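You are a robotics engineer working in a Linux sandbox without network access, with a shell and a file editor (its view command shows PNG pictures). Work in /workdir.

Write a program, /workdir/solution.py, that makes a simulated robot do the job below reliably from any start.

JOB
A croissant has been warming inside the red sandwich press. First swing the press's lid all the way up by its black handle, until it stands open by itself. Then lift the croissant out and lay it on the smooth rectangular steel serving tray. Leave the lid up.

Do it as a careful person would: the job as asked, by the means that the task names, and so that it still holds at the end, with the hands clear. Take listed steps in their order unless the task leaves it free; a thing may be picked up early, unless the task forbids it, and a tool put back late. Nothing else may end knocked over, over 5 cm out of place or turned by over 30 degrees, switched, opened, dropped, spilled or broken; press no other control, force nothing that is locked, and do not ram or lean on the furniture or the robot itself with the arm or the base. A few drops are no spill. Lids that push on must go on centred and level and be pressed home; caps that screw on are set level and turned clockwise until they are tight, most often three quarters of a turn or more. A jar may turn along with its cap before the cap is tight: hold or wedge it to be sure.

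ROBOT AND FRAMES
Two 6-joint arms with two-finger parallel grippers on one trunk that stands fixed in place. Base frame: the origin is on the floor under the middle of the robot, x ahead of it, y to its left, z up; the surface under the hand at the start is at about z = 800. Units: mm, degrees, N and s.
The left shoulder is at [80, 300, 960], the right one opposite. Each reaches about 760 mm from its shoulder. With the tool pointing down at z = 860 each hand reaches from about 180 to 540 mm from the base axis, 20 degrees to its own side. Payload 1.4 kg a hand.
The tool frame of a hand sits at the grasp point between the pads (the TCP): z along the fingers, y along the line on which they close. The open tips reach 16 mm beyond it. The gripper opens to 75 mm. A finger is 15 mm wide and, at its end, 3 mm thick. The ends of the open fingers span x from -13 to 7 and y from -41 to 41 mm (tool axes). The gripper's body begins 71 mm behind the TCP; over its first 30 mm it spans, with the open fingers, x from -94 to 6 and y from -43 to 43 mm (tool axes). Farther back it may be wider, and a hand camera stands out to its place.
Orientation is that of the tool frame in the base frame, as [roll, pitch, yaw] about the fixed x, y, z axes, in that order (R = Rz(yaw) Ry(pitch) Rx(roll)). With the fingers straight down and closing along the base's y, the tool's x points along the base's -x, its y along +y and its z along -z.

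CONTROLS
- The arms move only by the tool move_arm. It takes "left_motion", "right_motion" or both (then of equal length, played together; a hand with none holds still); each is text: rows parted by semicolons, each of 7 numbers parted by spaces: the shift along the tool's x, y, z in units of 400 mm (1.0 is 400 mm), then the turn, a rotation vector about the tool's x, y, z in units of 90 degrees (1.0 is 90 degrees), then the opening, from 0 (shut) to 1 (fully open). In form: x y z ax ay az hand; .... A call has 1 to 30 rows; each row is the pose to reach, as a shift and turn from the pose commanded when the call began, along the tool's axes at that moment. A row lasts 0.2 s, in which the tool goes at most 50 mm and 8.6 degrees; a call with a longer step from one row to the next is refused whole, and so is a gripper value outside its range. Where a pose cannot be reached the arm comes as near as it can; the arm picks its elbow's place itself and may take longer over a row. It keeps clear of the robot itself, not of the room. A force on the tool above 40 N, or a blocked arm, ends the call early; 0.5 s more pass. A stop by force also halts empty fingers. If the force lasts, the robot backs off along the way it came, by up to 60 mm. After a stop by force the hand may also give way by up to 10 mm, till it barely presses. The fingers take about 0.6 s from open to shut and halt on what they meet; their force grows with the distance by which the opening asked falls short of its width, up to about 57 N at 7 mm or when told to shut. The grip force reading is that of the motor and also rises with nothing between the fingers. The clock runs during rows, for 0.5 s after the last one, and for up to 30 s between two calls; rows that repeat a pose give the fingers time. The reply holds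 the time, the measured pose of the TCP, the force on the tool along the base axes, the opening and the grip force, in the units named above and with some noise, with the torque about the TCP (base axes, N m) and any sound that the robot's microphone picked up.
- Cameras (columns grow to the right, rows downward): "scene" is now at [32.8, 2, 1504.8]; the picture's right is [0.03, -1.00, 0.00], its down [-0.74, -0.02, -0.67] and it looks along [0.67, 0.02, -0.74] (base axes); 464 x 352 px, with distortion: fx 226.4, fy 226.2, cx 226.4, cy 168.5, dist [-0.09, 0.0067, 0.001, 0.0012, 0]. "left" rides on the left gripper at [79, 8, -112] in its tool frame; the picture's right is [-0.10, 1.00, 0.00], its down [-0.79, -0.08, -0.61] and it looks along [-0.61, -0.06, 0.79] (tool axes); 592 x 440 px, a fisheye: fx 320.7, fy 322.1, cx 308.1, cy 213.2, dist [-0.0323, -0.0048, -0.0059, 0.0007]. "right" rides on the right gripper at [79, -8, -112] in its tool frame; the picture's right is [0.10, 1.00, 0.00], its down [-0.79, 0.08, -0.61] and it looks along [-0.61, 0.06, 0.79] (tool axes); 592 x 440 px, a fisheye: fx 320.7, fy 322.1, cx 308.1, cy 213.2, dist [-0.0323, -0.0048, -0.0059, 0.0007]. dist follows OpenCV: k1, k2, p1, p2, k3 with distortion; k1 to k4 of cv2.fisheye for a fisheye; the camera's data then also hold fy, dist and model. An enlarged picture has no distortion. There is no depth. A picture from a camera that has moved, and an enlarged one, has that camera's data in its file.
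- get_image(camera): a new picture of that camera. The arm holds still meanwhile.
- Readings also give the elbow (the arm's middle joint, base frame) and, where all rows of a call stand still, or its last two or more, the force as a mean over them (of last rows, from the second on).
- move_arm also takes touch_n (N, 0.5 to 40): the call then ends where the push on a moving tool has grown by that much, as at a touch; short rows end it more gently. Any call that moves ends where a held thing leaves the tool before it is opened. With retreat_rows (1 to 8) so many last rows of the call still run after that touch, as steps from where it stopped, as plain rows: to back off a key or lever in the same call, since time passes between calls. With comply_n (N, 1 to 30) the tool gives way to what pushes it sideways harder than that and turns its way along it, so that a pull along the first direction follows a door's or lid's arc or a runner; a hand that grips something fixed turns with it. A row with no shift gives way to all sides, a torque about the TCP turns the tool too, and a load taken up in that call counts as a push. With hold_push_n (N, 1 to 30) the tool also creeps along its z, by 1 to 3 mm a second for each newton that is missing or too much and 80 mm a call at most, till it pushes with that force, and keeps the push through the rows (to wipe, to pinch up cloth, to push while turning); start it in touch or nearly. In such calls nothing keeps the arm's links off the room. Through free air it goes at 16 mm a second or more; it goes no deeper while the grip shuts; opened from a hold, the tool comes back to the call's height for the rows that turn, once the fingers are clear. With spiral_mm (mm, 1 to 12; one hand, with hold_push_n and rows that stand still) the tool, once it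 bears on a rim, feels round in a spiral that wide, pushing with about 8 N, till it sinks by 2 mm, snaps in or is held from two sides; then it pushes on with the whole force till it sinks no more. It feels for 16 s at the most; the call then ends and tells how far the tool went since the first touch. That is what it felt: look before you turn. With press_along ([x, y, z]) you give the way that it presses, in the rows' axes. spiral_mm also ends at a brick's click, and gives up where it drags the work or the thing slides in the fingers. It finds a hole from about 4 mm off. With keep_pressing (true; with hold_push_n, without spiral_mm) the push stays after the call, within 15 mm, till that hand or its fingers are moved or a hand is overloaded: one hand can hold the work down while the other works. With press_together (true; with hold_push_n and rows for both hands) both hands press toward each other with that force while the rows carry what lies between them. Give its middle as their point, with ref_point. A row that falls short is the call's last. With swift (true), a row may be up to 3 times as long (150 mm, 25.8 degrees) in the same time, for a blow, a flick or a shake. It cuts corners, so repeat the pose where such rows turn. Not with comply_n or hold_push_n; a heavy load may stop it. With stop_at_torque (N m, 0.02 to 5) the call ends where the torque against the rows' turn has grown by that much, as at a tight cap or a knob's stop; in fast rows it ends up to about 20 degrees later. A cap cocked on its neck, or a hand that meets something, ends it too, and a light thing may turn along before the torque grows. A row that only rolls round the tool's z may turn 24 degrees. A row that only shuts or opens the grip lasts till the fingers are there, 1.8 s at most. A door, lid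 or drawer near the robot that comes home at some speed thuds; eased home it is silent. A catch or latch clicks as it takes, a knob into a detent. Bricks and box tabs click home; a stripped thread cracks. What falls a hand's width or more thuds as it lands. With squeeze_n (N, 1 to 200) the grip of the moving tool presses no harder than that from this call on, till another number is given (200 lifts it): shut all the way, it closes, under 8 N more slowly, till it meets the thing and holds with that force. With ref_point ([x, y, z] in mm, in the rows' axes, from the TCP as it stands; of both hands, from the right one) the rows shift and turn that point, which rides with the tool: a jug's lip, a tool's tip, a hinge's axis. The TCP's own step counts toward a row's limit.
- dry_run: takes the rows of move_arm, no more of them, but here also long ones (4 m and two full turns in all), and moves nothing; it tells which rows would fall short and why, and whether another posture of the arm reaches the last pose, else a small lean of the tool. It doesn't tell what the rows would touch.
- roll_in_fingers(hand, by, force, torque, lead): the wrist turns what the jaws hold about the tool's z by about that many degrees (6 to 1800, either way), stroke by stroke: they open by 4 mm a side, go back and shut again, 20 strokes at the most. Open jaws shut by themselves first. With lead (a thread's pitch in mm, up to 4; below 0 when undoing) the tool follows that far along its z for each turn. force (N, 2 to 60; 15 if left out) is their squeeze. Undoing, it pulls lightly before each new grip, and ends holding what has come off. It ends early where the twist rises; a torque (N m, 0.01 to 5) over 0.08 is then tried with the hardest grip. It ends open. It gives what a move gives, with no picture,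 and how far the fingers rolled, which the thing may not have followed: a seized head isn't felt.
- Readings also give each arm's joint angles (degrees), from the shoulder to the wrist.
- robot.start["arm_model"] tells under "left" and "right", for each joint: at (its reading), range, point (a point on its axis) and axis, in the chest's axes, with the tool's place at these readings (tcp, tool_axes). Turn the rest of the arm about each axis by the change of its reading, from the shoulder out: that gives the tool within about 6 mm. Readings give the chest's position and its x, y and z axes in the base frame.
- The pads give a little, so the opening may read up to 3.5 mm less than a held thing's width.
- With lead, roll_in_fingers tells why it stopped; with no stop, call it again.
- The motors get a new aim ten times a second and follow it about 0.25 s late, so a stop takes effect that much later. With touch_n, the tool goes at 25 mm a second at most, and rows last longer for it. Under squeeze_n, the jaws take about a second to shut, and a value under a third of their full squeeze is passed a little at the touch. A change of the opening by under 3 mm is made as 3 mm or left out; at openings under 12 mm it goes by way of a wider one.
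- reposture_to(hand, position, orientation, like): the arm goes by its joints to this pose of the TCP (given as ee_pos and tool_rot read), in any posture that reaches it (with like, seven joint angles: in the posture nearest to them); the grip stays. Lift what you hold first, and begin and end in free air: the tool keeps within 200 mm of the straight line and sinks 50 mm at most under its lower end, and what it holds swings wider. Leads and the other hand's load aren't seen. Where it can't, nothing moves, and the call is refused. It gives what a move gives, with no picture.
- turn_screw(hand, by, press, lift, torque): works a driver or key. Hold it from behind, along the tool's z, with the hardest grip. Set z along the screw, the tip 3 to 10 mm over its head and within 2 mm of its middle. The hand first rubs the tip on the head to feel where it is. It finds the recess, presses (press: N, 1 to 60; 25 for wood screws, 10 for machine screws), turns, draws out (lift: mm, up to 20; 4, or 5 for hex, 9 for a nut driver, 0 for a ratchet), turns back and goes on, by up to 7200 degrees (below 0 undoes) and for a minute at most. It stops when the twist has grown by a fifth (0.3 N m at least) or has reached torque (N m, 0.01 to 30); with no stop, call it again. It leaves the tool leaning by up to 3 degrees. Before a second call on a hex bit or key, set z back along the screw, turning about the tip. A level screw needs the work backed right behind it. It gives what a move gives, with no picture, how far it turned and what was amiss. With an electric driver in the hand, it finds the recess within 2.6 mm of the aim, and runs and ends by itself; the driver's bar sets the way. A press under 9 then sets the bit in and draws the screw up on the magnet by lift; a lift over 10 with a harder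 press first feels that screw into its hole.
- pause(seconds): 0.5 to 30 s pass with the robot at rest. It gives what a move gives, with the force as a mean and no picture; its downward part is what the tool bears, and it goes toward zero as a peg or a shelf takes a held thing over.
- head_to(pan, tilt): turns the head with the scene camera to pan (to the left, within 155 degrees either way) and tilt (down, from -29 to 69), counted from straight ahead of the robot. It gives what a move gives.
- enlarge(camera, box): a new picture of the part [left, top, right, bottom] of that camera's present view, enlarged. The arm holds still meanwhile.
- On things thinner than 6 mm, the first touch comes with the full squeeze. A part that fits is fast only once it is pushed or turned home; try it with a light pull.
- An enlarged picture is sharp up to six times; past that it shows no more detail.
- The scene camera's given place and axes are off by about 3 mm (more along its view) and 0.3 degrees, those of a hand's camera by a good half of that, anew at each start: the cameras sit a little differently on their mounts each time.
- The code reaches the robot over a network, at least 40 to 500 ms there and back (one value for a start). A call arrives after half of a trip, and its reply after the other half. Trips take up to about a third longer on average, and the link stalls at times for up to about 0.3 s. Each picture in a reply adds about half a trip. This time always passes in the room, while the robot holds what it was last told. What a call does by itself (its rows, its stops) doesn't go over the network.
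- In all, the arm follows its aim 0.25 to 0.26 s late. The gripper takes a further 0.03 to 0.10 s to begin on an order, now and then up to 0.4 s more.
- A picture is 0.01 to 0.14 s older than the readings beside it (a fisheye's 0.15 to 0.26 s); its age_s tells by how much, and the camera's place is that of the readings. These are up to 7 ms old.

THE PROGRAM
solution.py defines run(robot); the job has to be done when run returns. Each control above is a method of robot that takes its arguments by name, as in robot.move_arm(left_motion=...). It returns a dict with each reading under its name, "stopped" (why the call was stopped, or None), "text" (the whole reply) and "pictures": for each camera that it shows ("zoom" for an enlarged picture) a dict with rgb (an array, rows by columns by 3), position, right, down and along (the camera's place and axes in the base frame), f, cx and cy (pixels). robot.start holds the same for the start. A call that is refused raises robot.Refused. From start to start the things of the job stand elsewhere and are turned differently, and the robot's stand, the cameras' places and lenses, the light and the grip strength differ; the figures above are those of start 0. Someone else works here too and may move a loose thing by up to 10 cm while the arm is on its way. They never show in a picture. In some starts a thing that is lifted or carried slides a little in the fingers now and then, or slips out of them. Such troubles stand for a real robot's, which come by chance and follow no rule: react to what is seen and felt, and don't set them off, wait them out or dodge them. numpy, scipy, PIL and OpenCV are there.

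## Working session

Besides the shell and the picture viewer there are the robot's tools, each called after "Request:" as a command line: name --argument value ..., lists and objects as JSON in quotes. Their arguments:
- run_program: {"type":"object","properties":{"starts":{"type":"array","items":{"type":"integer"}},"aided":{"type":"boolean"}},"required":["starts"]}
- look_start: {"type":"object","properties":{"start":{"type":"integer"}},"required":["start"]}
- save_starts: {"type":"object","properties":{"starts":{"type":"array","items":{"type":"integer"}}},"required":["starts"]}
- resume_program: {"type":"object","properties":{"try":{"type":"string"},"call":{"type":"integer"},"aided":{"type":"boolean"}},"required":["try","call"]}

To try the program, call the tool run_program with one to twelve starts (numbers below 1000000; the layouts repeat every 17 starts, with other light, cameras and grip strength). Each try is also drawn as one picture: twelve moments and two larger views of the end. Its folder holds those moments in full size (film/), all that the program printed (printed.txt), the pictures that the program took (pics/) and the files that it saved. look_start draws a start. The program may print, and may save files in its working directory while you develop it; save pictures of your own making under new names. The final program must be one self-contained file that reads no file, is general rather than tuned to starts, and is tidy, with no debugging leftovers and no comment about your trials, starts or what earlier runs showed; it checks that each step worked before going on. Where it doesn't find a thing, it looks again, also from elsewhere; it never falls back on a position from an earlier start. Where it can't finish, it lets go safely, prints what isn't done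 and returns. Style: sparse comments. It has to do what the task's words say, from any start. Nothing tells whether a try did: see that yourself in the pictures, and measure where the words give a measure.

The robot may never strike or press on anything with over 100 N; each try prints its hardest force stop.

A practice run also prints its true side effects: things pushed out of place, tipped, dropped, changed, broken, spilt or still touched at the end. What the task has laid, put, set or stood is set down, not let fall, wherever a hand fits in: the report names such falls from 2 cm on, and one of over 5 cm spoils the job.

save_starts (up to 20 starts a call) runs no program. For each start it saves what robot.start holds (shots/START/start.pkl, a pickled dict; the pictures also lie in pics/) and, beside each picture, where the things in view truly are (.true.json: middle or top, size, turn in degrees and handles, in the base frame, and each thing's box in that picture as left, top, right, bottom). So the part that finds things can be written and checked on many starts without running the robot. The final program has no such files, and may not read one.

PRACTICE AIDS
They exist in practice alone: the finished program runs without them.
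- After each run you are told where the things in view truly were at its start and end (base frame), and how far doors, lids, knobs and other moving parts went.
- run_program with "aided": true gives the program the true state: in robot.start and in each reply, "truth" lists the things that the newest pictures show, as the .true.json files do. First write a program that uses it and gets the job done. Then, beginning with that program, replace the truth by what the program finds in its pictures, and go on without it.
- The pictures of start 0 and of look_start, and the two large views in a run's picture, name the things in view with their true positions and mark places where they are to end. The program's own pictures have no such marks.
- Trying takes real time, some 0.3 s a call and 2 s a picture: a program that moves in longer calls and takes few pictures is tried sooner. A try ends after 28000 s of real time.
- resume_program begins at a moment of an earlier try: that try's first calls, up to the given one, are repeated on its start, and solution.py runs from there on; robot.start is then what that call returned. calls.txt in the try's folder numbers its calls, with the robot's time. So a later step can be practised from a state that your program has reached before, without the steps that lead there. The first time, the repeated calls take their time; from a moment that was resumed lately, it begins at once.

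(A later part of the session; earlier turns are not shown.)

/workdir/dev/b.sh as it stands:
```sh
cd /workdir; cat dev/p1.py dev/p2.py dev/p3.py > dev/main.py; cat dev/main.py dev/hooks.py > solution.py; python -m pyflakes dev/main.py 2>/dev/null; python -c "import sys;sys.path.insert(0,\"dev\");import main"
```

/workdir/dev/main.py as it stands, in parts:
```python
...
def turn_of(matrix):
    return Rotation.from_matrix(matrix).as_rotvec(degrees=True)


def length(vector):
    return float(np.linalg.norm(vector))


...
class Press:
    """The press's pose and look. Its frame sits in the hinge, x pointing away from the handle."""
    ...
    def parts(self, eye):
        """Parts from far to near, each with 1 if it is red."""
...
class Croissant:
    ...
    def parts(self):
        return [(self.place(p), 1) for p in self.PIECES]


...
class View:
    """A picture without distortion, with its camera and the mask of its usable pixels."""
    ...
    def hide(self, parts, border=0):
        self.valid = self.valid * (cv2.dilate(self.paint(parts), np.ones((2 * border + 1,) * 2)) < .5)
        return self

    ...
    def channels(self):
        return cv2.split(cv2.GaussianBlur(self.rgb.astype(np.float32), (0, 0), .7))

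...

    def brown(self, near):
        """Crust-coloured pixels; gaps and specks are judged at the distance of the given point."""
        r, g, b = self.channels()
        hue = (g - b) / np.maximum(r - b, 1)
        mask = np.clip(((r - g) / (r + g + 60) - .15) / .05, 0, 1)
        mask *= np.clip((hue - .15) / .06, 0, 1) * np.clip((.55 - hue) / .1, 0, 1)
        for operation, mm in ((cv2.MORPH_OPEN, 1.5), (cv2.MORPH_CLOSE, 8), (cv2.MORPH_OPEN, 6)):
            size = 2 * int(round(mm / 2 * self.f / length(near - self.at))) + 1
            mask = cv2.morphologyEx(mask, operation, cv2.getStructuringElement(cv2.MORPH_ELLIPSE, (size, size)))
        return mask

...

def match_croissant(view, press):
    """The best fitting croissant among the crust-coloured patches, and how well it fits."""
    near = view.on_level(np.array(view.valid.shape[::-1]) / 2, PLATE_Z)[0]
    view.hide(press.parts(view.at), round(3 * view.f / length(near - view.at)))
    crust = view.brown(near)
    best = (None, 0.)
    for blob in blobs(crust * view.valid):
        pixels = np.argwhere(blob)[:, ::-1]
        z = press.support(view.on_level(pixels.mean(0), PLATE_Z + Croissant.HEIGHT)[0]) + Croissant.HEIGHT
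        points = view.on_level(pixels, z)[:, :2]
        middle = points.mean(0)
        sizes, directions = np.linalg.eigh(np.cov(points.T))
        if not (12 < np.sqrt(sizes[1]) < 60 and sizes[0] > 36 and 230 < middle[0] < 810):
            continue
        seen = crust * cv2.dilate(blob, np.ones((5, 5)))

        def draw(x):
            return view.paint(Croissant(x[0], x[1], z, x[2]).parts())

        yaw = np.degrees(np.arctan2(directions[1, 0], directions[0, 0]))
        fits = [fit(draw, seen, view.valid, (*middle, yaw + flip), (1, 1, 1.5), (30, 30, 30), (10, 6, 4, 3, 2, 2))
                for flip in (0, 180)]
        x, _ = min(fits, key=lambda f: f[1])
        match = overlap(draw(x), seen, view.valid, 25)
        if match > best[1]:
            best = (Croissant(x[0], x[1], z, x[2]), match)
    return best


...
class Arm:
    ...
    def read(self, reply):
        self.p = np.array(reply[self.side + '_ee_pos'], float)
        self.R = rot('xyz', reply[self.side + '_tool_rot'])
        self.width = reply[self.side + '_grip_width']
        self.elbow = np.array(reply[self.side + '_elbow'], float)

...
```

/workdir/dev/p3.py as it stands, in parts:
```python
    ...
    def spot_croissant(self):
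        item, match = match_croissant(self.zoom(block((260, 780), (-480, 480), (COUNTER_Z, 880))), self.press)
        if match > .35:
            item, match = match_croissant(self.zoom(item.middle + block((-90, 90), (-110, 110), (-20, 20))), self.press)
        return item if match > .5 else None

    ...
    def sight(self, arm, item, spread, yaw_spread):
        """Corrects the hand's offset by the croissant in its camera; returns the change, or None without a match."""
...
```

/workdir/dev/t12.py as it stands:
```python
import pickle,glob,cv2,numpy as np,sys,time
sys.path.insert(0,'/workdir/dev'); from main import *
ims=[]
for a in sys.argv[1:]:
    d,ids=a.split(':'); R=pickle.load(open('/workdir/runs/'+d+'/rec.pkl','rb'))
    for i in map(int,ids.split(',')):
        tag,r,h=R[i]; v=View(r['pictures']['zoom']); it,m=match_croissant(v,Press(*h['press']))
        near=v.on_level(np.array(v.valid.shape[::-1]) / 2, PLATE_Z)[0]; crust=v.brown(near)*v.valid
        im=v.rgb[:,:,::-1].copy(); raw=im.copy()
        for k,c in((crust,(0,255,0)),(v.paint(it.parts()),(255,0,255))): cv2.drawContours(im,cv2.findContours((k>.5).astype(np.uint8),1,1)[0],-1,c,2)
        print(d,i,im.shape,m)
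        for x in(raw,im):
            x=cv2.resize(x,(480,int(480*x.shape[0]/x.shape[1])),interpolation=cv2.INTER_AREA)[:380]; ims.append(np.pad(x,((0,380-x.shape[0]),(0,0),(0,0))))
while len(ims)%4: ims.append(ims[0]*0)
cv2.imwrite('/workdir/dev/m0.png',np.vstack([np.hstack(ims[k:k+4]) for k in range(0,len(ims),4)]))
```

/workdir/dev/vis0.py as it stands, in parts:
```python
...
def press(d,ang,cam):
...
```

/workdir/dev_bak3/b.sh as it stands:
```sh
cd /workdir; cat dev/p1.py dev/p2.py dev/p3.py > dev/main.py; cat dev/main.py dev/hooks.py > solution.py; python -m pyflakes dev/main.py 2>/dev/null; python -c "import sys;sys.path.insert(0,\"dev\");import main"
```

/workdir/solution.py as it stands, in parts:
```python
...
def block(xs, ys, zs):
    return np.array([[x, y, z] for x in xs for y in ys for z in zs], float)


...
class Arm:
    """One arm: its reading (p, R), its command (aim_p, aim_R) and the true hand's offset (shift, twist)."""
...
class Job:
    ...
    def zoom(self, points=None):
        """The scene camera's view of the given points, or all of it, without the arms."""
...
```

```bash
cd /workdir && sed -n 345,640p solution.py
```

```text
    return feet


def match_hand(view, arm, parts, seen, spread, blurs):
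    """How far the hand truly is from its reading, judged by a known thing in its camera's picture."""
    def draw(x):
        return view.moved(x[:3], turn(x[3:]), arm.p).paint(parts)

    start = np.r_[arm.shift, turn_of(arm.twist)]
    x, _ = fit(draw, seen, view.valid, start, (1, 1, 1, .3, .3, .3), spread, blurs)
    return x[:3], turn(x[3:]), overlap(draw(x), seen, view.valid)


def match_tray(view, middle, expected=None):
    """The tray and how clear its rim is, from a top view around a point. A tie goes to the expected place."""
    size, scale = 440, 2.5
    half = np.round((Tray.HALF - 5) / scale).astype(int)
    grey = np.log(cv2.cvtColor(view.rgb, cv2.COLOR_RGB2GRAY).astype(np.float32) + 20)
    corners = np.float32([[0, 0], [size, 0], [size, size], [0, size]])
    best = (None, -1.)
    for yaw in np.arange(0., 180., 2.):
        def floor(cells):
            return middle + (np.asarray(cells) - size / 2) * scale @ rot('z', yaw)[:2, :2].T

        pixels = view.project(np.c_[floor(corners), [Tray.RIM_Z] * 4])
        warp = cv2.getPerspectiveTransform(corners, np.float32(pixels))
        flags = cv2.INTER_LINEAR | cv2.WARP_INVERSE_MAP
        top = cv2.GaussianBlur(cv2.warpPerspective(grey, warp, (size, size), flags=flags), (0, 0), .7)
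        known = cv2.erode(cv2.warpPerspective(view.valid, warp, (size, size), flags=flags), np.ones((5, 5)))
        slopes = [np.abs(cv2.Sobel(top, cv2.CV_32F, 1 - k, k, scale=1 / 8)) for k in (0, 1)]
        sides = []
        for k in (0, 1):
            edge = np.clip((slopes[k] - 1.5 * slopes[1 - k]) / .06, 0, 1) * known
            window = (7, 2 * half[1] - 11) if k == 0 else (2 * half[0] - 11, 7)
            share = cv2.blur(known, window)
            strength = (cv2.blur(edge, window) + .03) / (share + .15)
            sides += [np.roll(strength, s * half[k], axis=1 - k) for s in (-1, 1)]
        score = np.prod(sides, axis=0) ** .25
        if expected is not None and abs((yaw - expected.yaw + 90) % 180 - 90) < 5:
            u, v = np.round((expected.middle[:2] - middle) @ rot('z', yaw)[:2, :2] / scale + size / 2).astype(int)
            score[v - 4:v + 5, u - 4:u + 5] *= 1.2
        row, column = np.unravel_index(np.argmax(score), score.shape)
        if score[row, column] > best[1]:
            best = (Tray(floor([column, row]), yaw), float(score[row, column]))
    return best


# ---------------------------------------------------------------- arms

class Arm:
    """One arm: its reading (p, R), its command (aim_p, aim_R) and the true hand's offset (shift, twist)."""
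    TIPS = block((-8, 7), (-40, 40), [16])
    HAND = np.vstack([block((-94, -44, 6), (-50, 0, 50), (-71, -105)), block((60, 100), (-25, 25), (-95, -130)),
                      block((-85, 0), (-45, 45), (-166, -230)), TIPS - [0, 0, 16]])

    def __init__(self, robot, side):
        self.robot, self.side = robot, side
        self.sign = 1 if side == 'left' else -1
        self.shoulder = np.array([60., 300. * self.sign, 960.])
        self.shift, self.twist = np.zeros(3), np.eye(3)
        self.read(robot.start)
        self.aim_p, self.aim_R = self.p, self.R
        self.opening = self.width / 75

    def read(self, reply):
        self.p = np.array(reply[self.side + '_ee_pos'], float)
        self.R = rot('xyz', reply[self.side + '_tool_rot'])
        self.width = reply[self.side + '_grip_width']
        self.elbow = np.array(reply[self.side + '_elbow'], float)

    def slack(self, p, R):
        return posture(self.shoulder, p, R)[0]

    def roll(self, p, R):
        return posture(self.shoulder, p, R)[1]

    def line(self, a, b, step, angle):
        """Poses from a (left out) to b along a straight line, with the wrist's roll kept within its range."""
        (p0, R0), (p1, R1) = a, (np.array(b[0], float), b[1])
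        roll0, roll1 = self.roll(p0, R0), self.roll(p1, R1)
        base = R0 @ rot('z', -roll0)
        v = turn_of(base.T @ R1 @ rot('z', -roll1))
        n = int(np.ceil(max(1, length(p1 - p0) / step, (length(v) + abs(roll1 - roll0)) / angle)))
        return [(p0 + t * (p1 - p0), base @ turn(t * v) @ rot('z', roll0 + t * (roll1 - roll0)))
                for t in np.arange(1, n + 1) / n]

    def as_read(self, p, R):
        return p - self.shift, self.twist.T @ R

    def true_pose(self):
        return self.p + self.shift, self.twist @ self.R

    def inward(self, p):
        flat = (self.shoulder - p) * [1, 1, 0]
        return flat / length(flat)

    def move(self, poses=(), opening=None, step=35., angle=7., hold=0, **options):
        """Commands straight lines through the poses. False if the robot stopped early."""
        if opening is not None:
            self.opening = opening
        rows = [(self.aim_p, self.aim_R)]
        for pose in poses:
            rows += self.line(rows[-1], pose, step, angle)
        rows = rows[1:] + rows[-1:] * hold
        for first in range(0, len(rows), 30):
            part = rows[first:first + 30]
            numbers = [(*(p - self.aim_p) @ self.aim_R / 400, *turn_of(self.aim_R.T @ R) / 90,
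                        np.clip(self.opening, 0, 1)) for p, R in part]
            text = ';'.join(' '.join('%.5f' % x for x in row) for row in numbers)
            reply = self.robot.move_arm(**{self.side + '_motion': text}, **options)
            self.read(reply)
            if reply['stopped'] or 'out of reach' in reply['text']:
                self.aim_p, self.aim_R = self.p, self.R
                return False
            self.aim_p, self.aim_R = part[-1]
        return True

    def travel(self, poses, **options):
        """A move through free air, where command and reading have to agree."""
        self.resync()
        done = self.move(poses, **options)
        self.resync()
        return done

    def resync(self):
        if length(self.aim_p - self.p) > 22 or length(turn_of(self.aim_R.T @ self.R)) > 4:
            self.aim_p, self.aim_R = self.p, self.R

    def steer(self, p, R, tolerance=3., tries=3, **options):
        """Brings the reading to a pose by leading the soft joints by their lag."""
        for _ in range(tries):
            share = 1 if length(p - self.p) < 14 else .5
            lead = turn(share * turn_of(self.aim_R @ self.R.T))
            if not self.move([(p + share * (self.aim_p - self.p), lead @ R)], **options):
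                return False
            if length(p - self.p) < tolerance:
                break
        return True

    def outline(self):
        def at(x, z):
            return self.p + self.R @ [x, 0, z]

        rods = [(self.shoulder, self.elbow, 60), (self.elbow, at(-44, -230), 80), (at(-44, -230), at(-44, -100), 80),
                (at(-44, -90), at(0, -10), 60), (at(-44, -140), at(85, -120), 40)]
        return [(rod(*r), 1) for r in rods]

    def look(self):
        view = View(self.robot.get_image(camera=self.side)['pictures'][self.side])
        w = self.width / 2
        own = [np.vstack([block((-16, 10), (s * (w - 2), s * (w + 7)), [20]),
                          block((-75, 10), (s * (w - 2), s * (w + 35)), [-71])]) for s in (-1, 1)]
        own.append(block((-97, 9), (-60, 60), (-68, -100)))
        return view.hide([(self.p + p @ self.R.T, 1) for p in own])


# ---------------------------------------------------------------- the job

class Job:
    GRIP_SIDE = 40.

    def __init__(self, robot):
        self.robot = robot
        self.left, self.right = Arm(robot, 'left'), Arm(robot, 'right')
        self.scene = None
        self.press = None
        self.bottles = []
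        self.tried = []
        self.handle_roll = -90.

    # looking

    def face(self, pan, tilt):
        self.robot.head_to(pan=pan, tilt=tilt)
        self.scene = self.robot.get_image(camera='scene')['pictures']['scene']

    def zoom(self, points=None):
        """The scene camera's view of the given points, or all of it, without the arms."""
        size = np.array(self.scene['rgb'].shape[1::-1])
        box = [0, 0, *(size - 1)]
        if points is not None:
            seen = (points - self.scene['position']) @ np.array([self.scene[k] for k in ('right', 'down', 'along')]).T
            zero, distortion = np.zeros(3), np.array(self.scene['dist'])
            pixels = cv2.projectPoints(seen, zero, zero, lens(self.scene), distortion)[0][:, 0]
            box = [*np.clip(pixels.min(0), 0, size - 60), *np.clip(pixels.max(0), 60, size - 1)]
        view = View(self.robot.enlarge(camera='scene', box=[int(b) for b in box])['pictures']['zoom'])
        return view.hide(self.left.outline() + self.right.outline())

    def search(self, what, find):
        """Tries a finder, then again with the head turned."""
        for head in (None, (0, 49), (22, 52), (-22, 52), (0, 62), (0, 49)):
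            if head:
                self.face(*head)
            found = find()
            if found is not None:
                return found
        raise Trouble('I cannot find the ' + what)

    def track_press(self, near, lids):
        """Fits the press around an earlier estimate; None if it does not match there."""
        top = 330 if max(lids) > 20 else 60
        view = self.zoom(near.place(block((-350, 70), (-210, 210), (-70, top))))
        press, match = match_press(view, [(*near.state[:3], lid) for lid in lids])
        return press if match > .55 and -3 < press.lid < 108 else None

    def spot_press(self):
        view = self.zoom()
        seen = view.red()
        view.hide([(block((810, 3000), (-2000, 2000), (800, 1500)), 1)])
        guesses = []
        for lid in (LID_SHUT, LID_OPEN):
            def misfit(x):
                drawn = view.paint(Press(*x).parts(view.at))
                return np.square(soften((drawn - seen) * view.valid, 4)).sum()

            guesses.append(min(((x, y, 0, lid) for x in range(560, 820, 35) for y in range(-250, 400, 35)), key=misfit))
        press, _ = match_press(view, guesses)
        return self.track_press(press, [press.lid])

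    def see_press(self, *lids):
        press = self.track_press(self.press, lids or [self.press.lid]) if self.press else None
        self.press = press or self.search('sandwich press', self.spot_press)
        return self.press

    # moving

    def withdraw(self, arm, back=0.):
        """Backs the hand out along its fingers and parks it where it hides nothing."""
        if back:
            arm.move([(arm.aim_p - back * arm.R[:, 2], arm.aim_R)], step=20)
        if arm is self.left:
            poses = [([230, 380, 960], tool(85, 20))]
        else:
            poses = [([230, -300, 940], tool(90)), ([160, -440, 930], tool(90, -55))]
        if length(arm.p - poses[-1][0]) > 40:
            via = arm.p + arm.inward(arm.p) * max(length((arm.p - arm.shoulder)[:2]) - 300, 0)
            via[2] = np.clip(arm.p[2] + 45, 0, 1030) if arm.p[2] > 940 or not back else 985
            arm.travel([(via, arm.R if arm.R[2, 2] < -.4 else tool(50, 0, -45))] + poses, opening=1)

    # the lid

    def handle_pose(self, lid, closing=False):
        """The hand's true pose with the handle's bar between its fingers. A closing hand stays square to the lid."""
        pitch = min(90 - lid, 80) if closing else np.interp(lid, [0, 50, 70, 85, 100], [33, 30, 18, 0, -16])
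        R = tool(pitch, self.press.yaw, self.handle_roll)
        return self.press.bar(lid, self.GRIP_SIDE) + self.grip_depth(lid, closing) * R[:, 2], R

    @staticmethod
    def grip_depth(lid, closing):
        """The bar creeps into the jaws as it turns in them."""
        return 30. if closing else np.interp(lid, [40, 80], [14, 22])

    def felt_lid(self, closing=False):
        p, R = self.left.true_pose()
        lid = self.press.lid
        for _ in range(3):
            lid = self.press.lid_for(p - self.grip_depth(lid, closing) * R[:, 2])
        return lid

    def take_handle(self):
        arm = self.left
        arm.shift, arm.twist = np.zeros(3), np.eye(3)
        room = {}
        for self.handle_roll in (-90., 90.):
            p, R = self.handle_pose(self.press.lid)
            room[self.handle_roll] = min(arm.slack(p - 84 * R[:, 2] + 30 * UP, R), arm.slack(p - 50 * R[:, 2], R),
                                         arm.slack(*self.handle_pose(90)) + 8)
        self.handle_roll = max(room, key=room.get)
        for _ in range(5):
            before = self.press
            p, R = self.handle_pose(before.lid)
            arm.travel([arm.as_read(p - 84 * R[:, 2] + 30 * UP, R)], opening=.7)
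            if length(self.see_press().bar(0) - before.bar(0)) > 12:
                continue
            view = arm.look()
            shift, twist, match = match_hand(view, arm, self.press.parts(view.at), view.red(), (20, 20, 20, 5, 5, 5),
                                             (24, 24, 24, 16, 16, 10, 10, 6, 4, 4, 2, 2))
            if match < .7 or length(shift) > 70 or length(turn_of(twist)) > 12:
                continue
            change = length(shift - arm.shift)
            arm.shift, arm.twist = shift, twist
            if change < 7:
                break
        else:
            return False
        p, R = arm.as_read(*self.handle_pose(self.press.lid))
        if not all(arm.steer(p - back * R[:, 2], R, tolerance=4, tries=2, step=15) for back in (50, 0)):
            return False
        arm.move(opening=0, hold=2, squeeze_n=20)
        return self.holds_handle()

    def holds_handle(self):
        return 12 < self.left.width < 30

    def swing(self, goal, closing=False):
        """Moves the held lid along its arc until the hand reads the goal angle or stops following."""
```

```bash
cd /workdir && cat dev/hooks.py; ls runs | sed 's/_start.*//' | uniq -c; ls runs/*/rec.pkl | wc -l; python dev/t12.py 023_start999983:12,13 018_start57:10,11
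```

```text
import pickle, inspect, traceback
np.set_printoptions(precision=1,suppress=True,linewidth=250)
LOGF=open('log.txt','w'); REC=[]; STATE={'seen':{}}
def log(*a): print(*a,file=LOGF,flush=True)
def tru(name):
    return STATE.get('truth',{}).get(name)
class Spy:
    def __init__(s,robot):
        s.r=robot; s.start=robot.start; s.Refused=robot.Refused; s.note('start',robot.start)
    def note(s,tag,r):
        if 'left_ee_pos' in r: STATE['h']={k:v for k,v in r.items() if k not in('pictures','text','truth','arm_model')}
        if r.get('pictures'):
            T={t['name']:t for t in r.get('truth',[])}; STATE.setdefault('truth',{}).update(T)
            J=STATE.get('job')
            REC.append((tag,{k:v for k,v in r.items() if k in('pictures','truth')},dict(STATE['h'],press=J and J.press and J.press.state,est=J and {a.side:(a.shift,a.twist) for a in(J.left,J.right)})))
            if T: log('  pic',len(REC)-1,tag,*[(k[-9:],t.get('pivot',t['centre']),t.get('now',t.get('yaw',''))) for k,t in T.items() if k in('sandwich press plate','wholemeal croissant','serving tray') and STATE.setdefault('seen',{}).get(k)!=str(t)]); STATE['seen'].update({k:str(t) for k,t in T.items()})
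            else: log('  pic',len(REC)-1,tag)
    def __getattr__(s,name):
        def call(**kw):
            r=getattr(s.r,name)(**kw)
            fs=[f.function for f in inspect.stack(0)[1:6] if f.function not in('zoom','look','run','run0','move','<lambda>','<listcomp>')]
            s.note('.'.join(fs[:2][::-1]),r); STATE['last']=r; STATE['tag']='.'.join(fs[:2][::-1]); return r
        return call
_move=Arm.move
def move(s,*a,**k):
    ok=_move(s,*a,**k); r=STATE['last']; n=s.side
    ex=[l for l in r['text'].split('\n') if not l.startswith(('left_','right_','time','chest','head','left joints','right joints'))]
    log(n[0],STATE['tag'],'t%.0f'%r['time'],'p',s.p,'lead',s.aim_p-s.p,turn_of(s.aim_R@s.R.T),'F',np.array(r[n+'_contact_force']).round(),'w',s.width,'sl %.0f'%s.slack(s.aim_p,s.aim_R),r['stopped'] or '',[e[-75:] for e in ex] or '')
    return ok
Arm.move=move
def spy(name,fmt):
    f=globals()[name]
    def g(*a,**k):
        r=f(*a,**k); log('   ',name,*fmt(r)); return r
    globals()[name]=g
spy('match_press',lambda r:(r[0].state,round(r[1],2)))
spy('match_hand',lambda r:(r[0],turn_of(r[1]),round(r[2],2)))
spy('match_tray',lambda r:(r[0].middle[:2],r[0].yaw,round(r[1],2)))
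if 'match_croissant' in globals(): spy('match_croissant',lambda r:(np.r_[r[0].middle,turn_of(r[0].axes)[2]] if r[0] else None,round(r[1],2)))
spy('bottles',lambda r:r)
def spym(name):
    f=getattr(Job,name)
    def g(s,arm,*a):
        r=f(s,arm,*a); log('   ',name,arm.side,*((round(r[0]),r[1],r[2][:,2]*100,r[2][:,0]*100) if isinstance(r,tuple) else [r])); return r
    setattr(Job,name,g)
for n in('plan_pick','plan_lay','holds_croissant'): spym(n)
_init=Job.__init__
def init(s,*a): _init(s,*a); STATE['job']=s
Job.__init__=init
_trouble=Trouble.__init__
def trouble(s,*a): log('TROUBLE',*a); _trouble(s,*a)
Trouble.__init__=trouble
run0=run
def run(robot):
    try: run0(Spy(robot))
    except Exception: log(traceback.format_exc()); print(traceback.format_exc()[-600:])
    finally: pickle.dump(REC,open('rec.pkl','wb'))
      1 002
      1 003
      4 004
      2 005
      4 006
      2 007
      1 008
      3 009
      4 010
     12 011
     12 012
      1 013
      1 014
      2 015
      2 016
      8 017
      8 018
      8 019
     12 020
     12 021
     12 022
      1 023
83
023_start999983 12 (354, 464, 3) 0.8142985105514526
023_start999983 13 (354, 464, 3) 0.5720810294151306
018_start57 10 (354, 464, 3) 0.8542290329933167
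018_start57 11 (354, 464, 3) 0.7498428225517273
```

View /workdir/dev/m0.png

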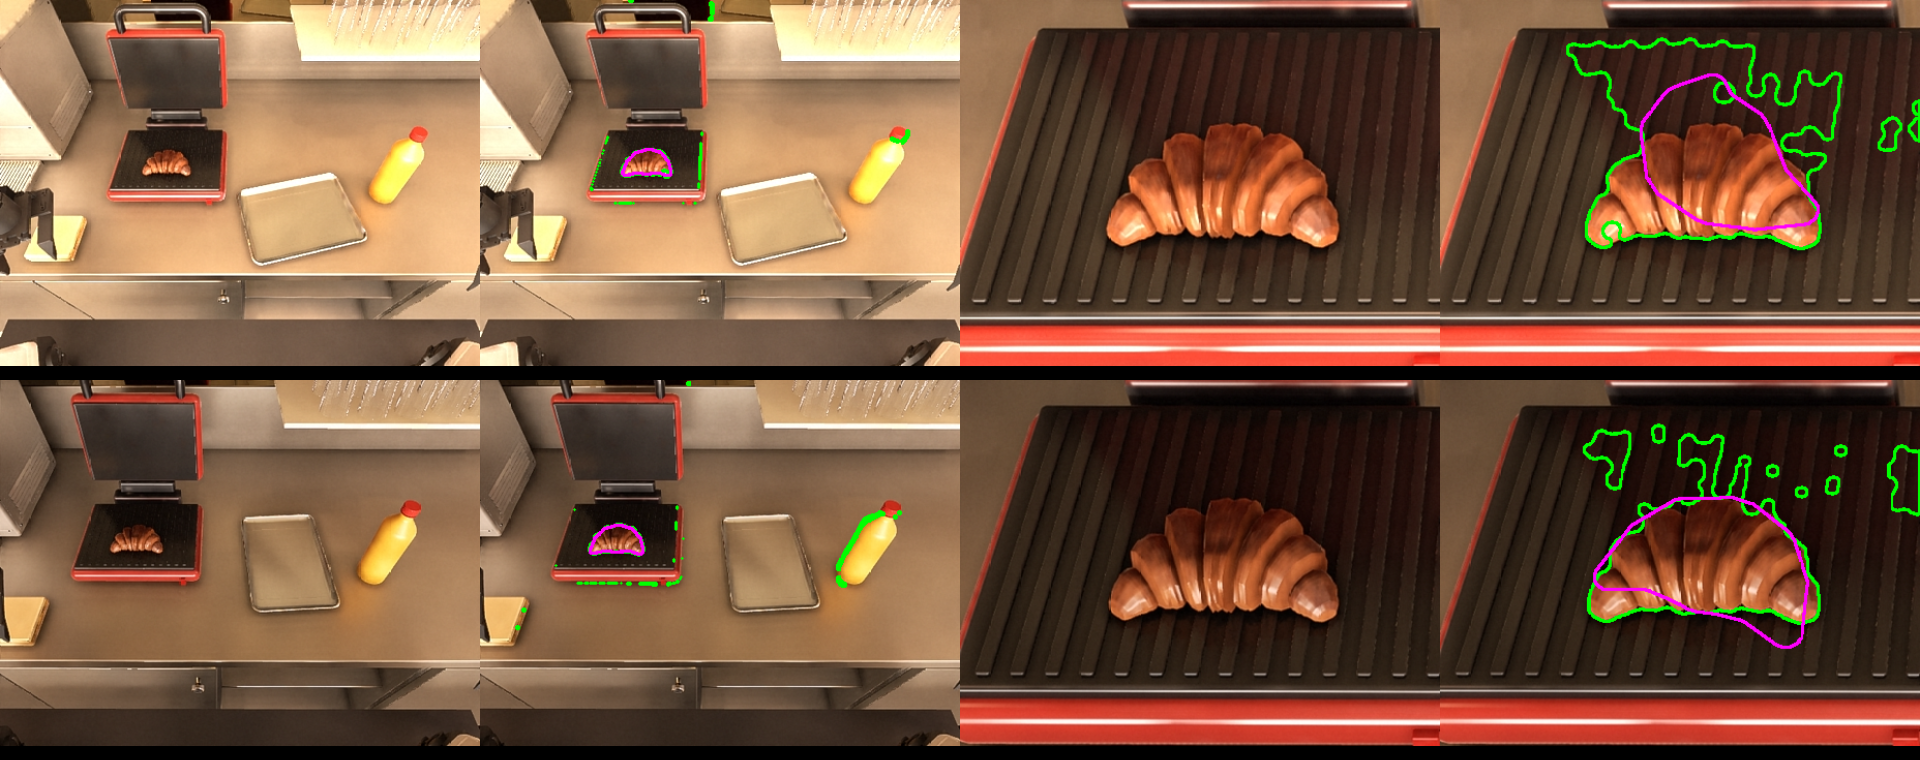

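```bash
cd /workdir && cat > dev/t13.py <<'EOF'
import pickle,glob,cv2,numpy as np,sys
sys.path.insert(0,'/workdir/dev'); from main import *
for a in ('023_start999983:13','018_start57:11'):
    d,i=a.split(':'); R=pickle.load(open('/workdir/runs/'+d+'/rec.pkl','rb')); tag,r,h=R[int(i)]
    v=View(r['pictures']['zoom']); c=np.dstack(v.channels())
    print(a)
    for name,(x0,y0,x1,y1) in dict(plate=(170,50,280,90),crust_dark=(240,135,280,160),crust=(240,170,290,215),plate_front=(150,250,380,280)).items():
        p=c[y0:y1,x0:x1].reshape(-1,3); print(name,[np.percentile(p[:,k],[5,50,95]).round().tolist() for k in range(3)])
EOF
python dev/t13.py; cat dev/p3.py | grep -n "spot_croissant" 
```

```text
023_start999983:13
plate [[38.0, 55.0, 67.0], [20.0, 29.0, 37.0], [14.0, 21.0, 28.0]]
crust_dark [[110.0, 129.0, 149.0], [40.0, 51.0, 64.0], [16.0, 25.0, 34.0]]
crust [[130.0, 212.0, 254.0], [54.0, 103.0, 178.0], [25.0, 51.0, 115.0]]
plate_front [[50.0, 66.0, 85.0], [32.0, 48.0, 64.0], [21.0, 33.0, 45.0]]
018_start57:11
plate [[19.0, 30.0, 41.0], [7.0, 12.0, 19.0], [4.0, 8.0, 13.0]]
crust_dark [[61.0, 79.0, 99.0], [19.0, 28.0, 40.0], [6.0, 12.0, 20.0]]
crust [[117.0, 174.0, 229.0], [50.0, 86.0, 155.0], [21.0, 44.0, 113.0]]
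plate_front [[33.0, 43.0, 55.0], [20.0, 30.0, 39.0], [11.0, 20.0, 27.0]]
4:    def spot_croissant(self):
219:            item = self.search('croissant', self.spot_croissant)
```

```bash
cd /workdir && python - <<'EOF'
import re
p=open('dev/p1.py').read()
p=p.replace('''    def brown(self, near):
        """Crust-coloured pixels; gaps and specks are judged at the distance of the given point."""
''','''    def brown(self, near, dimmest=0.):
        """Crust-coloured pixels above a share of their full brightness; specks are judged at the point's distance."""
''')
p=p.replace('''np.clip((.55 - hue) / .1, 0, 1)
''','''np.clip((.55 - hue) / .1, 0, 1)
        if dimmest and mask.any():
            mask *= r > dimmest * np.percentile(r[mask > 0], 90)
''')
p=p.replace('def match_croissant(view, press):','def match_croissant(view, press, dimmest=0.):')
p=p.replace('''    view.hide(press.parts(view.at), round(3 * view.f / length(near - view.at)))
    crust = view.brown(near)
''','''    view.hide(press.parts(view.at), round(3 * view.f / length(near - view.at)))
    crust = view.brown(near, dimmest)
''')
open('dev/p1.py','w').write(p)
EOF
sh dev/b.sh; cp dev/final_v1.py solution.py; diff dev/main.py dev/final_v1.py
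cat > dev/t14.py <<'EOF'
import pickle,glob,cv2,numpy as np,sys,time
sys.path.insert(0,'/workdir/dev'); from main import *
from multiprocessing import Pool
cv2.setNumThreads(1)
def one(d):
    R=pickle.load(open(d+'/rec.pkl','rb')); out=[]
    for i,(tag,r,h) in enumerate(R):
        if 'spot_croissant' not in tag or 'spot_croissant' not in R[i-1][0] or h['press'] is None or len(out)>=3: continue
        P=Press(*h['press']); w,mw=match_croissant(View(R[i-1][1]['pictures']['zoom']),P)
        if w is None: continue
        T=[t for t in r.get('truth',[]) if 'croissant' in t['name']]
        o=['%s w%.2f'%('P' if w.middle[2]>850 else 'T',mw)]
        for g in (0,.22,.3):
            it,m=match_croissant(View(r['pictures']['zoom']),P,g)
            o.append('%.2f/%d/%d'%(m,length((it.middle-w.middle)[:2]),turn_of(it.axes@w.axes.T)[2]) if it else '-')
        out.append(' '.join(o))
    return d[-12:]+' '+' | '.join(out)
with Pool(4) as p:
    for l in p.map(one,[d for d in sorted(sum([glob.glob('/workdir/runs/'+a+'_*') for a in sys.argv[1:]],[])) if glob.glob(d+'/rec.pkl')]): print(l)
EOF
time python dev/t14.py 011 012 017 018 019 020 023
```

```text
241,242c241,242
<     def brown(self, near, dimmest=0.):
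<         """Crust-coloured pixels above a share of their full brightness; specks are judged at the point's distance."""
---
>     def brown(self, near):
>         """Crust-coloured pixels; gaps and specks are judged at the distance of the given point."""
247,248d246
<         if dimmest and mask.any():
<             mask *= r > dimmest * np.percentile(r[mask > 0], 90)
310c308
< def match_croissant(view, press, dimmest=0.):
---
> def match_croissant(view, press):
314c312
<     crust = view.brown(near, dimmest)
---
>     crust = view.brown(near)
/011_start34 P w0.88 0.95/1/0 0.95/0/0 0.94/0/0 | T w0.78 0.88/6/-4 0.88/6/-4 0.87/6/-4
/011_start35 P w0.89 0.95/0/0 0.95/0/0 0.94/0/0 | T w0.81 0.84/5/-2 0.84/5/-2 0.84/5/-2
/011_start36 P w0.88 0.95/1/0 0.95/1/0 0.95/0/0 | T w0.82 0.82/7/-1 0.82/7/-1 0.79/7/-1
/011_start37 P w0.84 0.91/0/1 0.91/1/1 0.90/1/1 | T w0.71 0.85/7/-2 0.85/7/-2 0.85/7/-2
/011_start38 P w0.88 0.95/0/0 0.95/0/0 0.94/0/0 | T w0.73 0.85/3/0 0.85/3/0 0.85/3/0
/011_start40 P w0.87 0.93/1/0 0.95/1/0 0.95/1/0 | T w0.83 0.81/9/-5 0.81/9/-5 0.81/9/-5
/011_start41 P w0.88 0.95/0/0 0.95/0/0 0.95/0/0 | T w0.77 0.89/3/-1 0.89/3/-1 0.86/3/0
/011_start43 P w0.89 0.95/1/0 0.95/0/0 0.94/0/0 | T w0.81 0.90/5/-4 0.90/5/-4 0.89/5/-4
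/011_start45 P w0.87 0.95/0/0 0.94/0/0 0.94/0/0 | T w0.77 0.86/6/-2 0.86/6/-2 0.86/6/-2
/011_start46 P w0.89 0.95/0/0 0.94/0/0 0.93/0/0 | T w0.71 0.82/4/-1 0.82/4/-1 0.82/4/-1
/011_start47 P w0.89 0.95/1/0 0.95/1/0 0.95/1/0 | T w0.83 0.85/6/-3 0.85/6/-3 0.84/6/-3
/011_start48 P w0.84 0.93/1/1 0.93/1/0 0.92/1/0 | T w0.73 0.84/7/-5 0.84/7/-5 0.84/7/-5
012_start100 P w0.89 0.95/0/0 0.95/0/0 0.94/0/0 | T w0.82 0.84/5/-1 0.84/5/-1 0.84/5/-1
012_start101 P w0.87 0.96/0/0 0.95/0/0 0.95/0/0 | T w0.81 0.90/2/0 0.90/2/0 0.90/2/0
012_start102 P w0.86 0.94/1/0 0.95/1/0 0.95/1/0 | T w0.81 0.87/6/-4 0.87/6/-4 0.87/6/-4
012_start103 P w0.89 0.95/0/0 0.95/0/0 0.94/0/0 | T w0.81 0.85/5/-3 0.85/5/-3 0.85/5/-3
012_start104 P w0.87 0.95/1/0 0.95/1/0 0.95/0/0 | T w0.84 0.80/6/-1 0.80/6/-1 0.80/6/-1
012_start105 P w0.88 0.95/0/0 0.95/0/0 0.94/0/0 | T w0.80 0.83/8/-6 0.83/8/-6 0.82/8/-6
012_start106 P w0.88 0.95/1/0 0.95/1/0 0.95/1/0 | T w0.77 0.85/6/0 0.85/6/0 0.85/6/0
012_start107 P w0.88 0.95/1/0 0.95/1/0 0.95/1/0 | T w0.82 0.86/6/-2 0.86/6/-2 0.86/6/-2
012_start108 P w0.86 0.94/0/0 0.95/0/0 0.95/0/0 | T w0.82 0.80/9/-5 0.80/9/-5 0.80/9/-5
012_start109 P w0.87 0.95/0/0 0.95/0/0 0.95/0/0 | T w0.77 0.88/1/0 0.88/1/0 0.88/1/0
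012_start110 P w0.89 0.95/1/0 0.94/1/0 0.93/1/0 | T w0.80 0.80/9/-5 0.80/9/-5 0.79/9/-5
012_start111 P w0.86 0.95/0/0 0.94/0/0 0.94/0/0 | T w0.73 0.88/6/-3 0.88/6/-3 0.88/6/-3
/017_start51 P w0.88 0.96/1/0 0.95/1/0 0.95/1/0 | P w0.74 0.77/5/-146 0.76/5/-146 0.75/5/-146 | T w0.76 0.88/7/-4 0.88/7/-4 0.88/7/-4
/017_start52 P w0.87 0.95/0/0 0.95/0/0 0.94/0/0 | T w0.75 0.86/7/-3 0.86/7/-3 0.85/7/-4
/017_start53 P w0.86 0.92/0/0 0.91/0/0 0.91/0/0 | T w0.68 0.78/4/-1 0.78/4/-1 0.78/4/-1 | T w0.69 0.83/9/2 0.83/9/2 0.79/9/2
/017_start54 P w0.88 0.95/0/0 0.94/0/0 0.93/0/0 | T w0.77 0.86/7/-5 0.86/7/-5 0.86/7/-5
/017_start56 P w0.89 0.95/1/0 0.95/1/0 0.95/1/0
/017_start58 P w0.87 0.95/0/0 0.95/0/0 0.94/0/0 | T w0.70 0.76/3/0 0.76/3/0 0.76/3/0 | T w0.67 0.68/5/-6 0.69/5/-6 0.69/4/-5
/017_start59 P w0.87 0.95/0/0 0.95/0/0 0.95/0/0 | T w0.66 0.71/13/-21 0.67/13/-23 0.67/10/161 | T w0.67 0.70/4/5 0.67/3/4 0.88/5/147
/017_start63 P w0.88 0.93/0/0 0.95/0/0 0.95/0/0
/018_start52 P w0.87 0.95/1/0 0.95/0/0 0.94/0/0 | T w0.75 0.84/5/0 0.84/5/0 0.83/5/-1 | T w0.72 0.84/6/-2 0.84/6/-2 0.84/6/-2
/018_start54 P w0.86 0.95/0/0 0.94/0/0 0.93/0/0 | T w0.73 0.87/6/-14 0.86/6/-14 0.86/6/-14 | T w0.75 0.84/7/-2 0.84/7/-2 0.84/7/-2
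/018_start55 P w0.80 0.94/1/0 0.94/1/0 0.94/1/0 | T w0.70 0.86/2/0 0.86/2/0 0.85/2/0 | T w0.70 0.86/2/-1 0.86/2/-1 0.85/2/-1
/018_start56 P w0.88 0.95/1/0 0.95/1/0 0.95/1/0 | T w0.83 0.91/2/0 0.91/2/0 0.91/1/0 | T w0.80 0.92/2/0 0.92/2/0 0.91/2/0
/018_start57 P w0.85 0.75/4/-19 0.94/0/0 0.94/0/0 | P w0.85 0.91/0/0 0.94/0/0 0.94/0/0 | T w0.77 0.83/2/0 0.82/2/0 0.82/2/0
/018_start58 P w0.86 0.95/0/0 0.95/0/0 0.94/0/0 | T w0.74 0.86/4/-2 0.86/4/-2 0.85/4/-3 | T w0.71 0.84/4/-3 0.84/4/-3 0.84/4/-2
/018_start59 P w0.84 0.95/0/0 0.95/0/0 0.95/0/0 | T w0.72 0.67/7/-2 0.67/2/4 0.70/3/5 | T w0.71 0.66/5/0 0.66/2/4 0.70/4/6
/018_start63 P w0.87 0.93/0/0 0.95/0/0 0.95/0/0 | T w0.74 0.78/5/-5 0.78/5/-5 0.77/5/-5 | T w0.74 0.78/5/-5 0.78/5/-5 0.77/5/-5
/019_start51 P w0.87 0.96/1/0 0.95/1/0 0.95/1/0 | P w0.68 0.73/4/0 0.72/4/-1 0.71/4/-1 | T w0.71 0.88/5/1 0.88/5/1 0.88/5/2
/019_start53 P w0.83 0.94/1/0 0.93/1/0 0.93/1/0 | T w0.65 0.77/5/-2 0.77/5/-2 0.77/5/-2 | T w0.70 0.85/8/0 0.85/8/0 0.82/8/0
/019_start55 P w0.80 0.94/1/0 0.94/1/1 0.94/1/1 | T w0.73 0.88/1/0 0.88/1/0 0.87/1/0 | T w0.70 0.90/4/-1 0.90/4/-1 0.90/4/-1
/019_start59 P w0.85 0.94/1/0 0.95/1/0 0.95/1/0 | T w0.68 0.71/14/-28 0.68/14/-29 0.66/9/154 | T w0.62 0.65/7/5 0.60/6/5 0.80/10/128
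/019_start60 P w0.87 0.95/1/0 0.95/1/0 0.94/1/0 | T w0.77 0.85/1/-2 0.85/1/-2 0.85/1/-1 | T w0.79 0.88/6/-3 0.88/6/-3 0.87/6/-3
/019_start61 P w0.84 0.93/0/1 0.93/0/1 0.92/0/1 | T w0.69 0.78/16/-15 0.78/16/-15 0.78/16/-15 | T w0.54 0.71/7/8 0.71/7/8 0.71/7/8
/019_start62 P w0.86 0.95/0/0 0.95/0/0 0.94/0/0 | T w0.74 0.87/5/-3 0.87/5/-3 0.87/5/-3
/019_start63 P w0.87 0.94/0/0 0.95/0/0 0.94/0/0 | T w0.73 0.78/4/-5 0.77/4/-4 0.77/4/-4 | T w0.74 0.83/4/-2 0.83/4/-2 0.83/4/-2
/020_start64 P w0.86 0.95/1/0 0.95/1/0 0.95/1/0 | T w0.85 0.82/6/-4 0.82/6/-4 0.82/6/-4
/020_start65 P w0.87 0.96/0/0 0.95/0/0 0.95/0/0 | P w0.87 0.96/0/0 0.95/0/0 0.95/0/0 | T w0.80 0.85/5/-4 0.85/5/-4 0.85/5/-4
/020_start66 P w0.86 0.95/1/0 0.95/1/0 0.95/1/0 | T w0.82 0.83/6/-2 0.83/6/-2 0.83/6/-2
/020_start67 P w0.87 0.95/1/0 0.95/1/0 0.94/1/0 | T w0.78 0.88/2/0 0.88/2/0 0.88/2/0 | T w0.76 0.88/1/0 0.88/1/0 0.88/1/0
/020_start68 P w0.88 0.96/1/0 0.95/1/0 0.95/1/0 | T w0.73 0.86/1/0 0.86/1/0 0.86/1/-1
/020_start69 P w0.87 0.95/0/1 0.95/0/1 0.94/1/1 | T w0.75 0.85/6/-3 0.85/6/-3 0.85/6/-3
/020_start70 P w0.86 0.95/0/0 0.95/0/0 0.94/0/0 | T w0.78 0.83/7/-1 0.83/7/-1 0.83/6/0
/020_start71 P w0.84 0.96/1/0 0.95/0/0 0.95/0/0 | T w0.71 0.81/2/0 0.81/2/0 0.81/2/0 | T w0.75 0.83/8/-6 0.83/8/-6 0.83/8/-6
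/020_start72 P w0.85 0.95/1/0 0.95/1/0 0.95/1/0 | T w0.67 0.86/5/-2 0.86/5/-2 0.83/5/-2
/020_start73 P w0.85 0.94/0/0 0.94/0/0 0.93/1/0 | T w0.70 0.89/3/-3 0.88/3/-3 0.88/3/-3
/020_start74 P w0.85 0.95/1/0 0.95/1/0 0.94/1/0 | T w0.80 0.83/6/-2 0.83/6/-2 0.82/6/-2
/020_start75 P w0.86 0.94/1/0 0.93/1/0 0.93/0/0 | T w0.79 0.87/1/0 0.87/1/0 0.87/1/0 | T w0.77 0.88/6/-1 0.88/6/-1 0.88/6/-1
_start999983 P w0.81 0.57/17/125 0.93/0/0 0.93/0/0 | T w0.75 0.88/2/0 0.88/2/0 0.88/2/0
real	0m14.951s
user	0m26.335s
sys	0m2.642s
```

```bash
cd /workdir && python - <<'EOF'
p=open('dev/p3.py').read()
old='''            item, match = match_croissant(self.zoom(item.middle + block((-90, 90), (-110, 110), (-20, 20))), self.press)
'''
new='''            # Close up, the dark grill plate shows a crust-coloured sheen, so dim pixels are left out.
            close = self.zoom(item.middle + block((-90, 90), (-110, 110), (-20, 20)))
            item, match = match_croissant(close, self.press, dimmest=.3)
'''
assert old in p
open('dev/p3.py','w').write(p.replace(old,new))
EOF
sh dev/b.sh; cp dev/final_v1.py solution.py
cat > dev/t15.py <<'EOF'
import pickle,glob,cv2,numpy as np,sys,time
sys.path.insert(0,'/workdir/dev'); import main; from main import *
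from multiprocessing import Pool
cv2.setNumThreads(1)
np.set_printoptions(precision=0,suppress=True,linewidth=200)
class FR:
    def __init__(s,h,r): s.start=h; s.r=r
    def get_image(s,camera): return s.r
mh=main.match_hand; L=[]
def spy(*a): r=mh(*a); L.append(r); return r
main.match_hand=spy; brown=View.brown
def one(d):
    R=pickle.load(open(d+'/rec.pkl','rb')); out=[]; item=None; k=0
    for i,(tag,r,h) in enumerate(R):
        if 'spot_croissant' in tag and i+1<len(R) and 'spot_croissant' not in R[i+1][0]:
            View.brown=brown
            item,m=match_croissant(View(r['pictures']['zoom']),Press(*h['press']),.3); k=0
        if 'sight' in tag and item is not None and item.middle[2]>850 and len(out)<3:
            side=list(r['pictures'])[0]; o=[]
            for gate in (0,.25):
                View.brown=lambda s,n,dimmest=0: brown(s,n,gate)
                arm=Arm(FR(h,r),side); c=Job.sight(None,arm,item,25,5)
                o.append(L[-1])
            out.append('%.2f>%.2f d%.0f'%(o[0][2],o[1][2],length(o[0][0]-o[1][0])))
    return d[-12:]+' '+' | '.join(out) if out else None
with Pool(4) as p:
    for l in p.map(one,[d for d in sorted(sum([glob.glob('/workdir/runs/'+a+'_*') for a in sys.argv[1:]],[])) if glob.glob(d+'/rec.pkl')]):
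        if l: print(l)
EOF
time python dev/t15.py 011 012 018 019 020 023
```

```text
/011_start34 0.90>0.90 d0 | 0.88>0.88 d0 | 0.88>0.87 d0
/011_start35 0.93>0.92 d2 | 0.92>0.88 d2 | 0.91>0.88 d2
/011_start36 0.92>0.91 d0 | 0.91>0.91 d0 | 0.90>0.90 d0
/011_start37 0.90>0.89 d2 | 0.90>0.89 d1 | 0.90>0.89 d1
/011_start38 0.95>0.95 d0 | 0.95>0.95 d0 | 0.95>0.95 d0
/011_start40 0.94>0.93 d1 | 0.94>0.93 d1 | 0.94>0.93 d1
/011_start41 0.95>0.94 d0 | 0.95>0.94 d0 | 0.94>0.94 d0
/011_start43 0.93>0.93 d1 | 0.92>0.92 d1 | 0.91>0.90 d1
/011_start45 0.91>0.89 d1 | 0.91>0.88 d2 | 0.87>0.83 d3
/011_start46 0.95>0.94 d1 | 0.95>0.95 d2 | 0.93>0.94 d3
/011_start47 0.95>0.95 d1 | 0.95>0.95 d0 | 0.94>0.95 d0
/011_start48 0.89>0.89 d1 | 0.88>0.88 d1 | 0.89>0.89 d1
012_start100 0.90>0.89 d2 | 0.86>0.85 d2 | 0.84>0.83 d1
012_start101 0.94>0.94 d1 | 0.94>0.94 d1 | 0.94>0.93 d1
012_start102 0.94>0.94 d1 | 0.94>0.94 d1 | 0.94>0.94 d1
012_start103 0.92>0.92 d1 | 0.92>0.91 d1 | 0.91>0.91 d1
012_start104 0.95>0.95 d0 | 0.95>0.95 d0 | 0.95>0.94 d1
012_start105 0.95>0.95 d1 | 0.95>0.94 d1 | 0.95>0.94 d1
012_start106 0.91>0.91 d0 | 0.91>0.91 d0 | 0.91>0.91 d0
012_start107 0.95>0.94 d2 | 0.93>0.94 d3 | 0.95>0.94 d2
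012_start108 0.93>0.92 d3 | 0.92>0.92 d2 | 0.93>0.93 d2
012_start109 0.87>0.87 d0 | 0.87>0.86 d0 | 0.86>0.86 d1
012_start110 0.95>0.94 d1 | 0.95>0.94 d1 | 0.94>0.94 d1
012_start111 0.92>0.92 d1 | 0.92>0.91 d2 | 0.92>0.92 d2
/018_start52 0.85>0.80 d2 | 0.81>0.77 d2 | 0.78>0.74 d2
/018_start54 0.94>0.93 d1 | 0.93>0.92 d1 | 0.92>0.92 d1
/018_start55 0.88>0.85 d4 | 0.88>0.79 d2 | 0.83>0.74 d5
/018_start56 0.94>0.94 d1 | 0.94>0.94 d1 | 0.94>0.93 d1
/018_start57 0.87>0.84 d9 | 0.88>0.82 d5 | 0.88>0.82 d3
/018_start58 0.95>0.94 d1 | 0.95>0.94 d1 | 0.94>0.93 d1
/018_start59 0.94>0.94 d2 | 0.94>0.94 d1 | 0.93>0.93 d1
/018_start63 0.90>0.89 d1 | 0.90>0.88 d1 | 0.89>0.89 d1
/019_start51 0.88>0.88 d0 | 0.85>0.84 d0 | 0.82>0.81 d0
/019_start53 0.94>0.94 d1 | 0.94>0.94 d1 | 0.93>0.92 d1
/019_start55 0.87>0.83 d0 | 0.87>0.79 d1 | 0.84>0.77 d0
/019_start59 0.94>0.93 d2 | 0.94>0.93 d1 | 0.94>0.94 d1
/019_start60 0.94>0.93 d1 | 0.94>0.94 d1 | 0.95>0.94 d2
/019_start61 0.94>0.94 d1 | 0.94>0.94 d1 | 0.93>0.93 d1
/019_start62 0.94>0.94 d0 | 0.94>0.93 d1 | 0.93>0.93 d0
/019_start63 0.89>0.89 d1 | 0.90>0.88 d1 | 0.88>0.88 d1
/020_start64 0.95>0.95 d1 | 0.95>0.95 d0 | 0.95>0.95 d1
/020_start65 0.90>0.88 d2 | 0.95>0.94 d1 | 0.95>0.95 d1
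/020_start66 0.94>0.94 d1 | 0.94>0.94 d1 | 0.94>0.94 d1
/020_start67 0.95>0.94 d1 | 0.95>0.94 d1 | 0.94>0.95 d2
/020_start68 0.95>0.95 d1 | 0.95>0.95 d1 | 0.94>0.94 d1
/020_start69 0.91>0.91 d1 | 0.90>0.89 d1 | 0.90>0.89 d1
/020_start70 0.94>0.94 d1 | 0.94>0.94 d1 | 0.93>0.93 d2
/020_start71 0.95>0.94 d0 | 0.95>0.95 d0 | 0.95>0.95 d0
/020_start72 0.94>0.94 d0 | 0.93>0.93 d0 | 0.93>0.93 d0
/020_start73 0.92>0.90 d1 | 0.93>0.91 d1 | 0.93>0.91 d2
/020_start74 0.95>0.94 d1 | 0.94>0.94 d1 | 0.94>0.94 d1
/020_start75 0.92>0.84 d4 | 0.90>0.80 d6 | 0.92>0.83 d5
_start999983 0.94>0.95 d3 | 0.95>0.95 d2 | 0.94>0.94 d2
real	0m14.614s
user	0m27.424s
sys	0m0.555s
```

```bash
cd /workdir && cp dev/main.py solution.py && cp dev/main.py dev/final_v2.py && diff solution.py dev/final_v1.py; python -m pyflakes solution.py; awk 'length>120' solution.py | wc -l; grep -nE "open\(|pickle|truth|import " solution.py; md5sum solution.py
```

```text
241,242c241,242
<     def brown(self, near, dimmest=0.):
<         """Crust-coloured pixels above a share of their full brightness; specks are judged at the point's distance."""
---
>     def brown(self, near):
>         """Crust-coloured pixels; gaps and specks are judged at the distance of the given point."""
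247,248d246
<         if dimmest and mask.any():
<             mask *= r > dimmest * np.percentile(r[mask > 0], 90)
310c308
< def match_croissant(view, press, dimmest=0.):
---
> def match_croissant(view, press):
314c312
<     crust = view.brown(near, dimmest)
---
>     crust = view.brown(near)
705,707c703
<             # Close up, the dark grill plate shows a crust-coloured sheen, so dim pixels are left out.
<             close = self.zoom(item.middle + block((-90, 90), (-110, 110), (-20, 20)))
<             item, match = match_croissant(close, self.press, dimmest=.3)
---
>             item, match = match_croissant(self.zoom(item.middle + block((-90, 90), (-110, 110), (-20, 20))), self.press)
0
2:import copy
4:import cv2
5:import numpy as np
6:from scipy.ndimage import binary_fill_holes
7:from scipy.spatial.transform import Rotation
19e749d0998261a19d41dd8a219de9d1  solution.py
python3.13: No module named pyflakes
```

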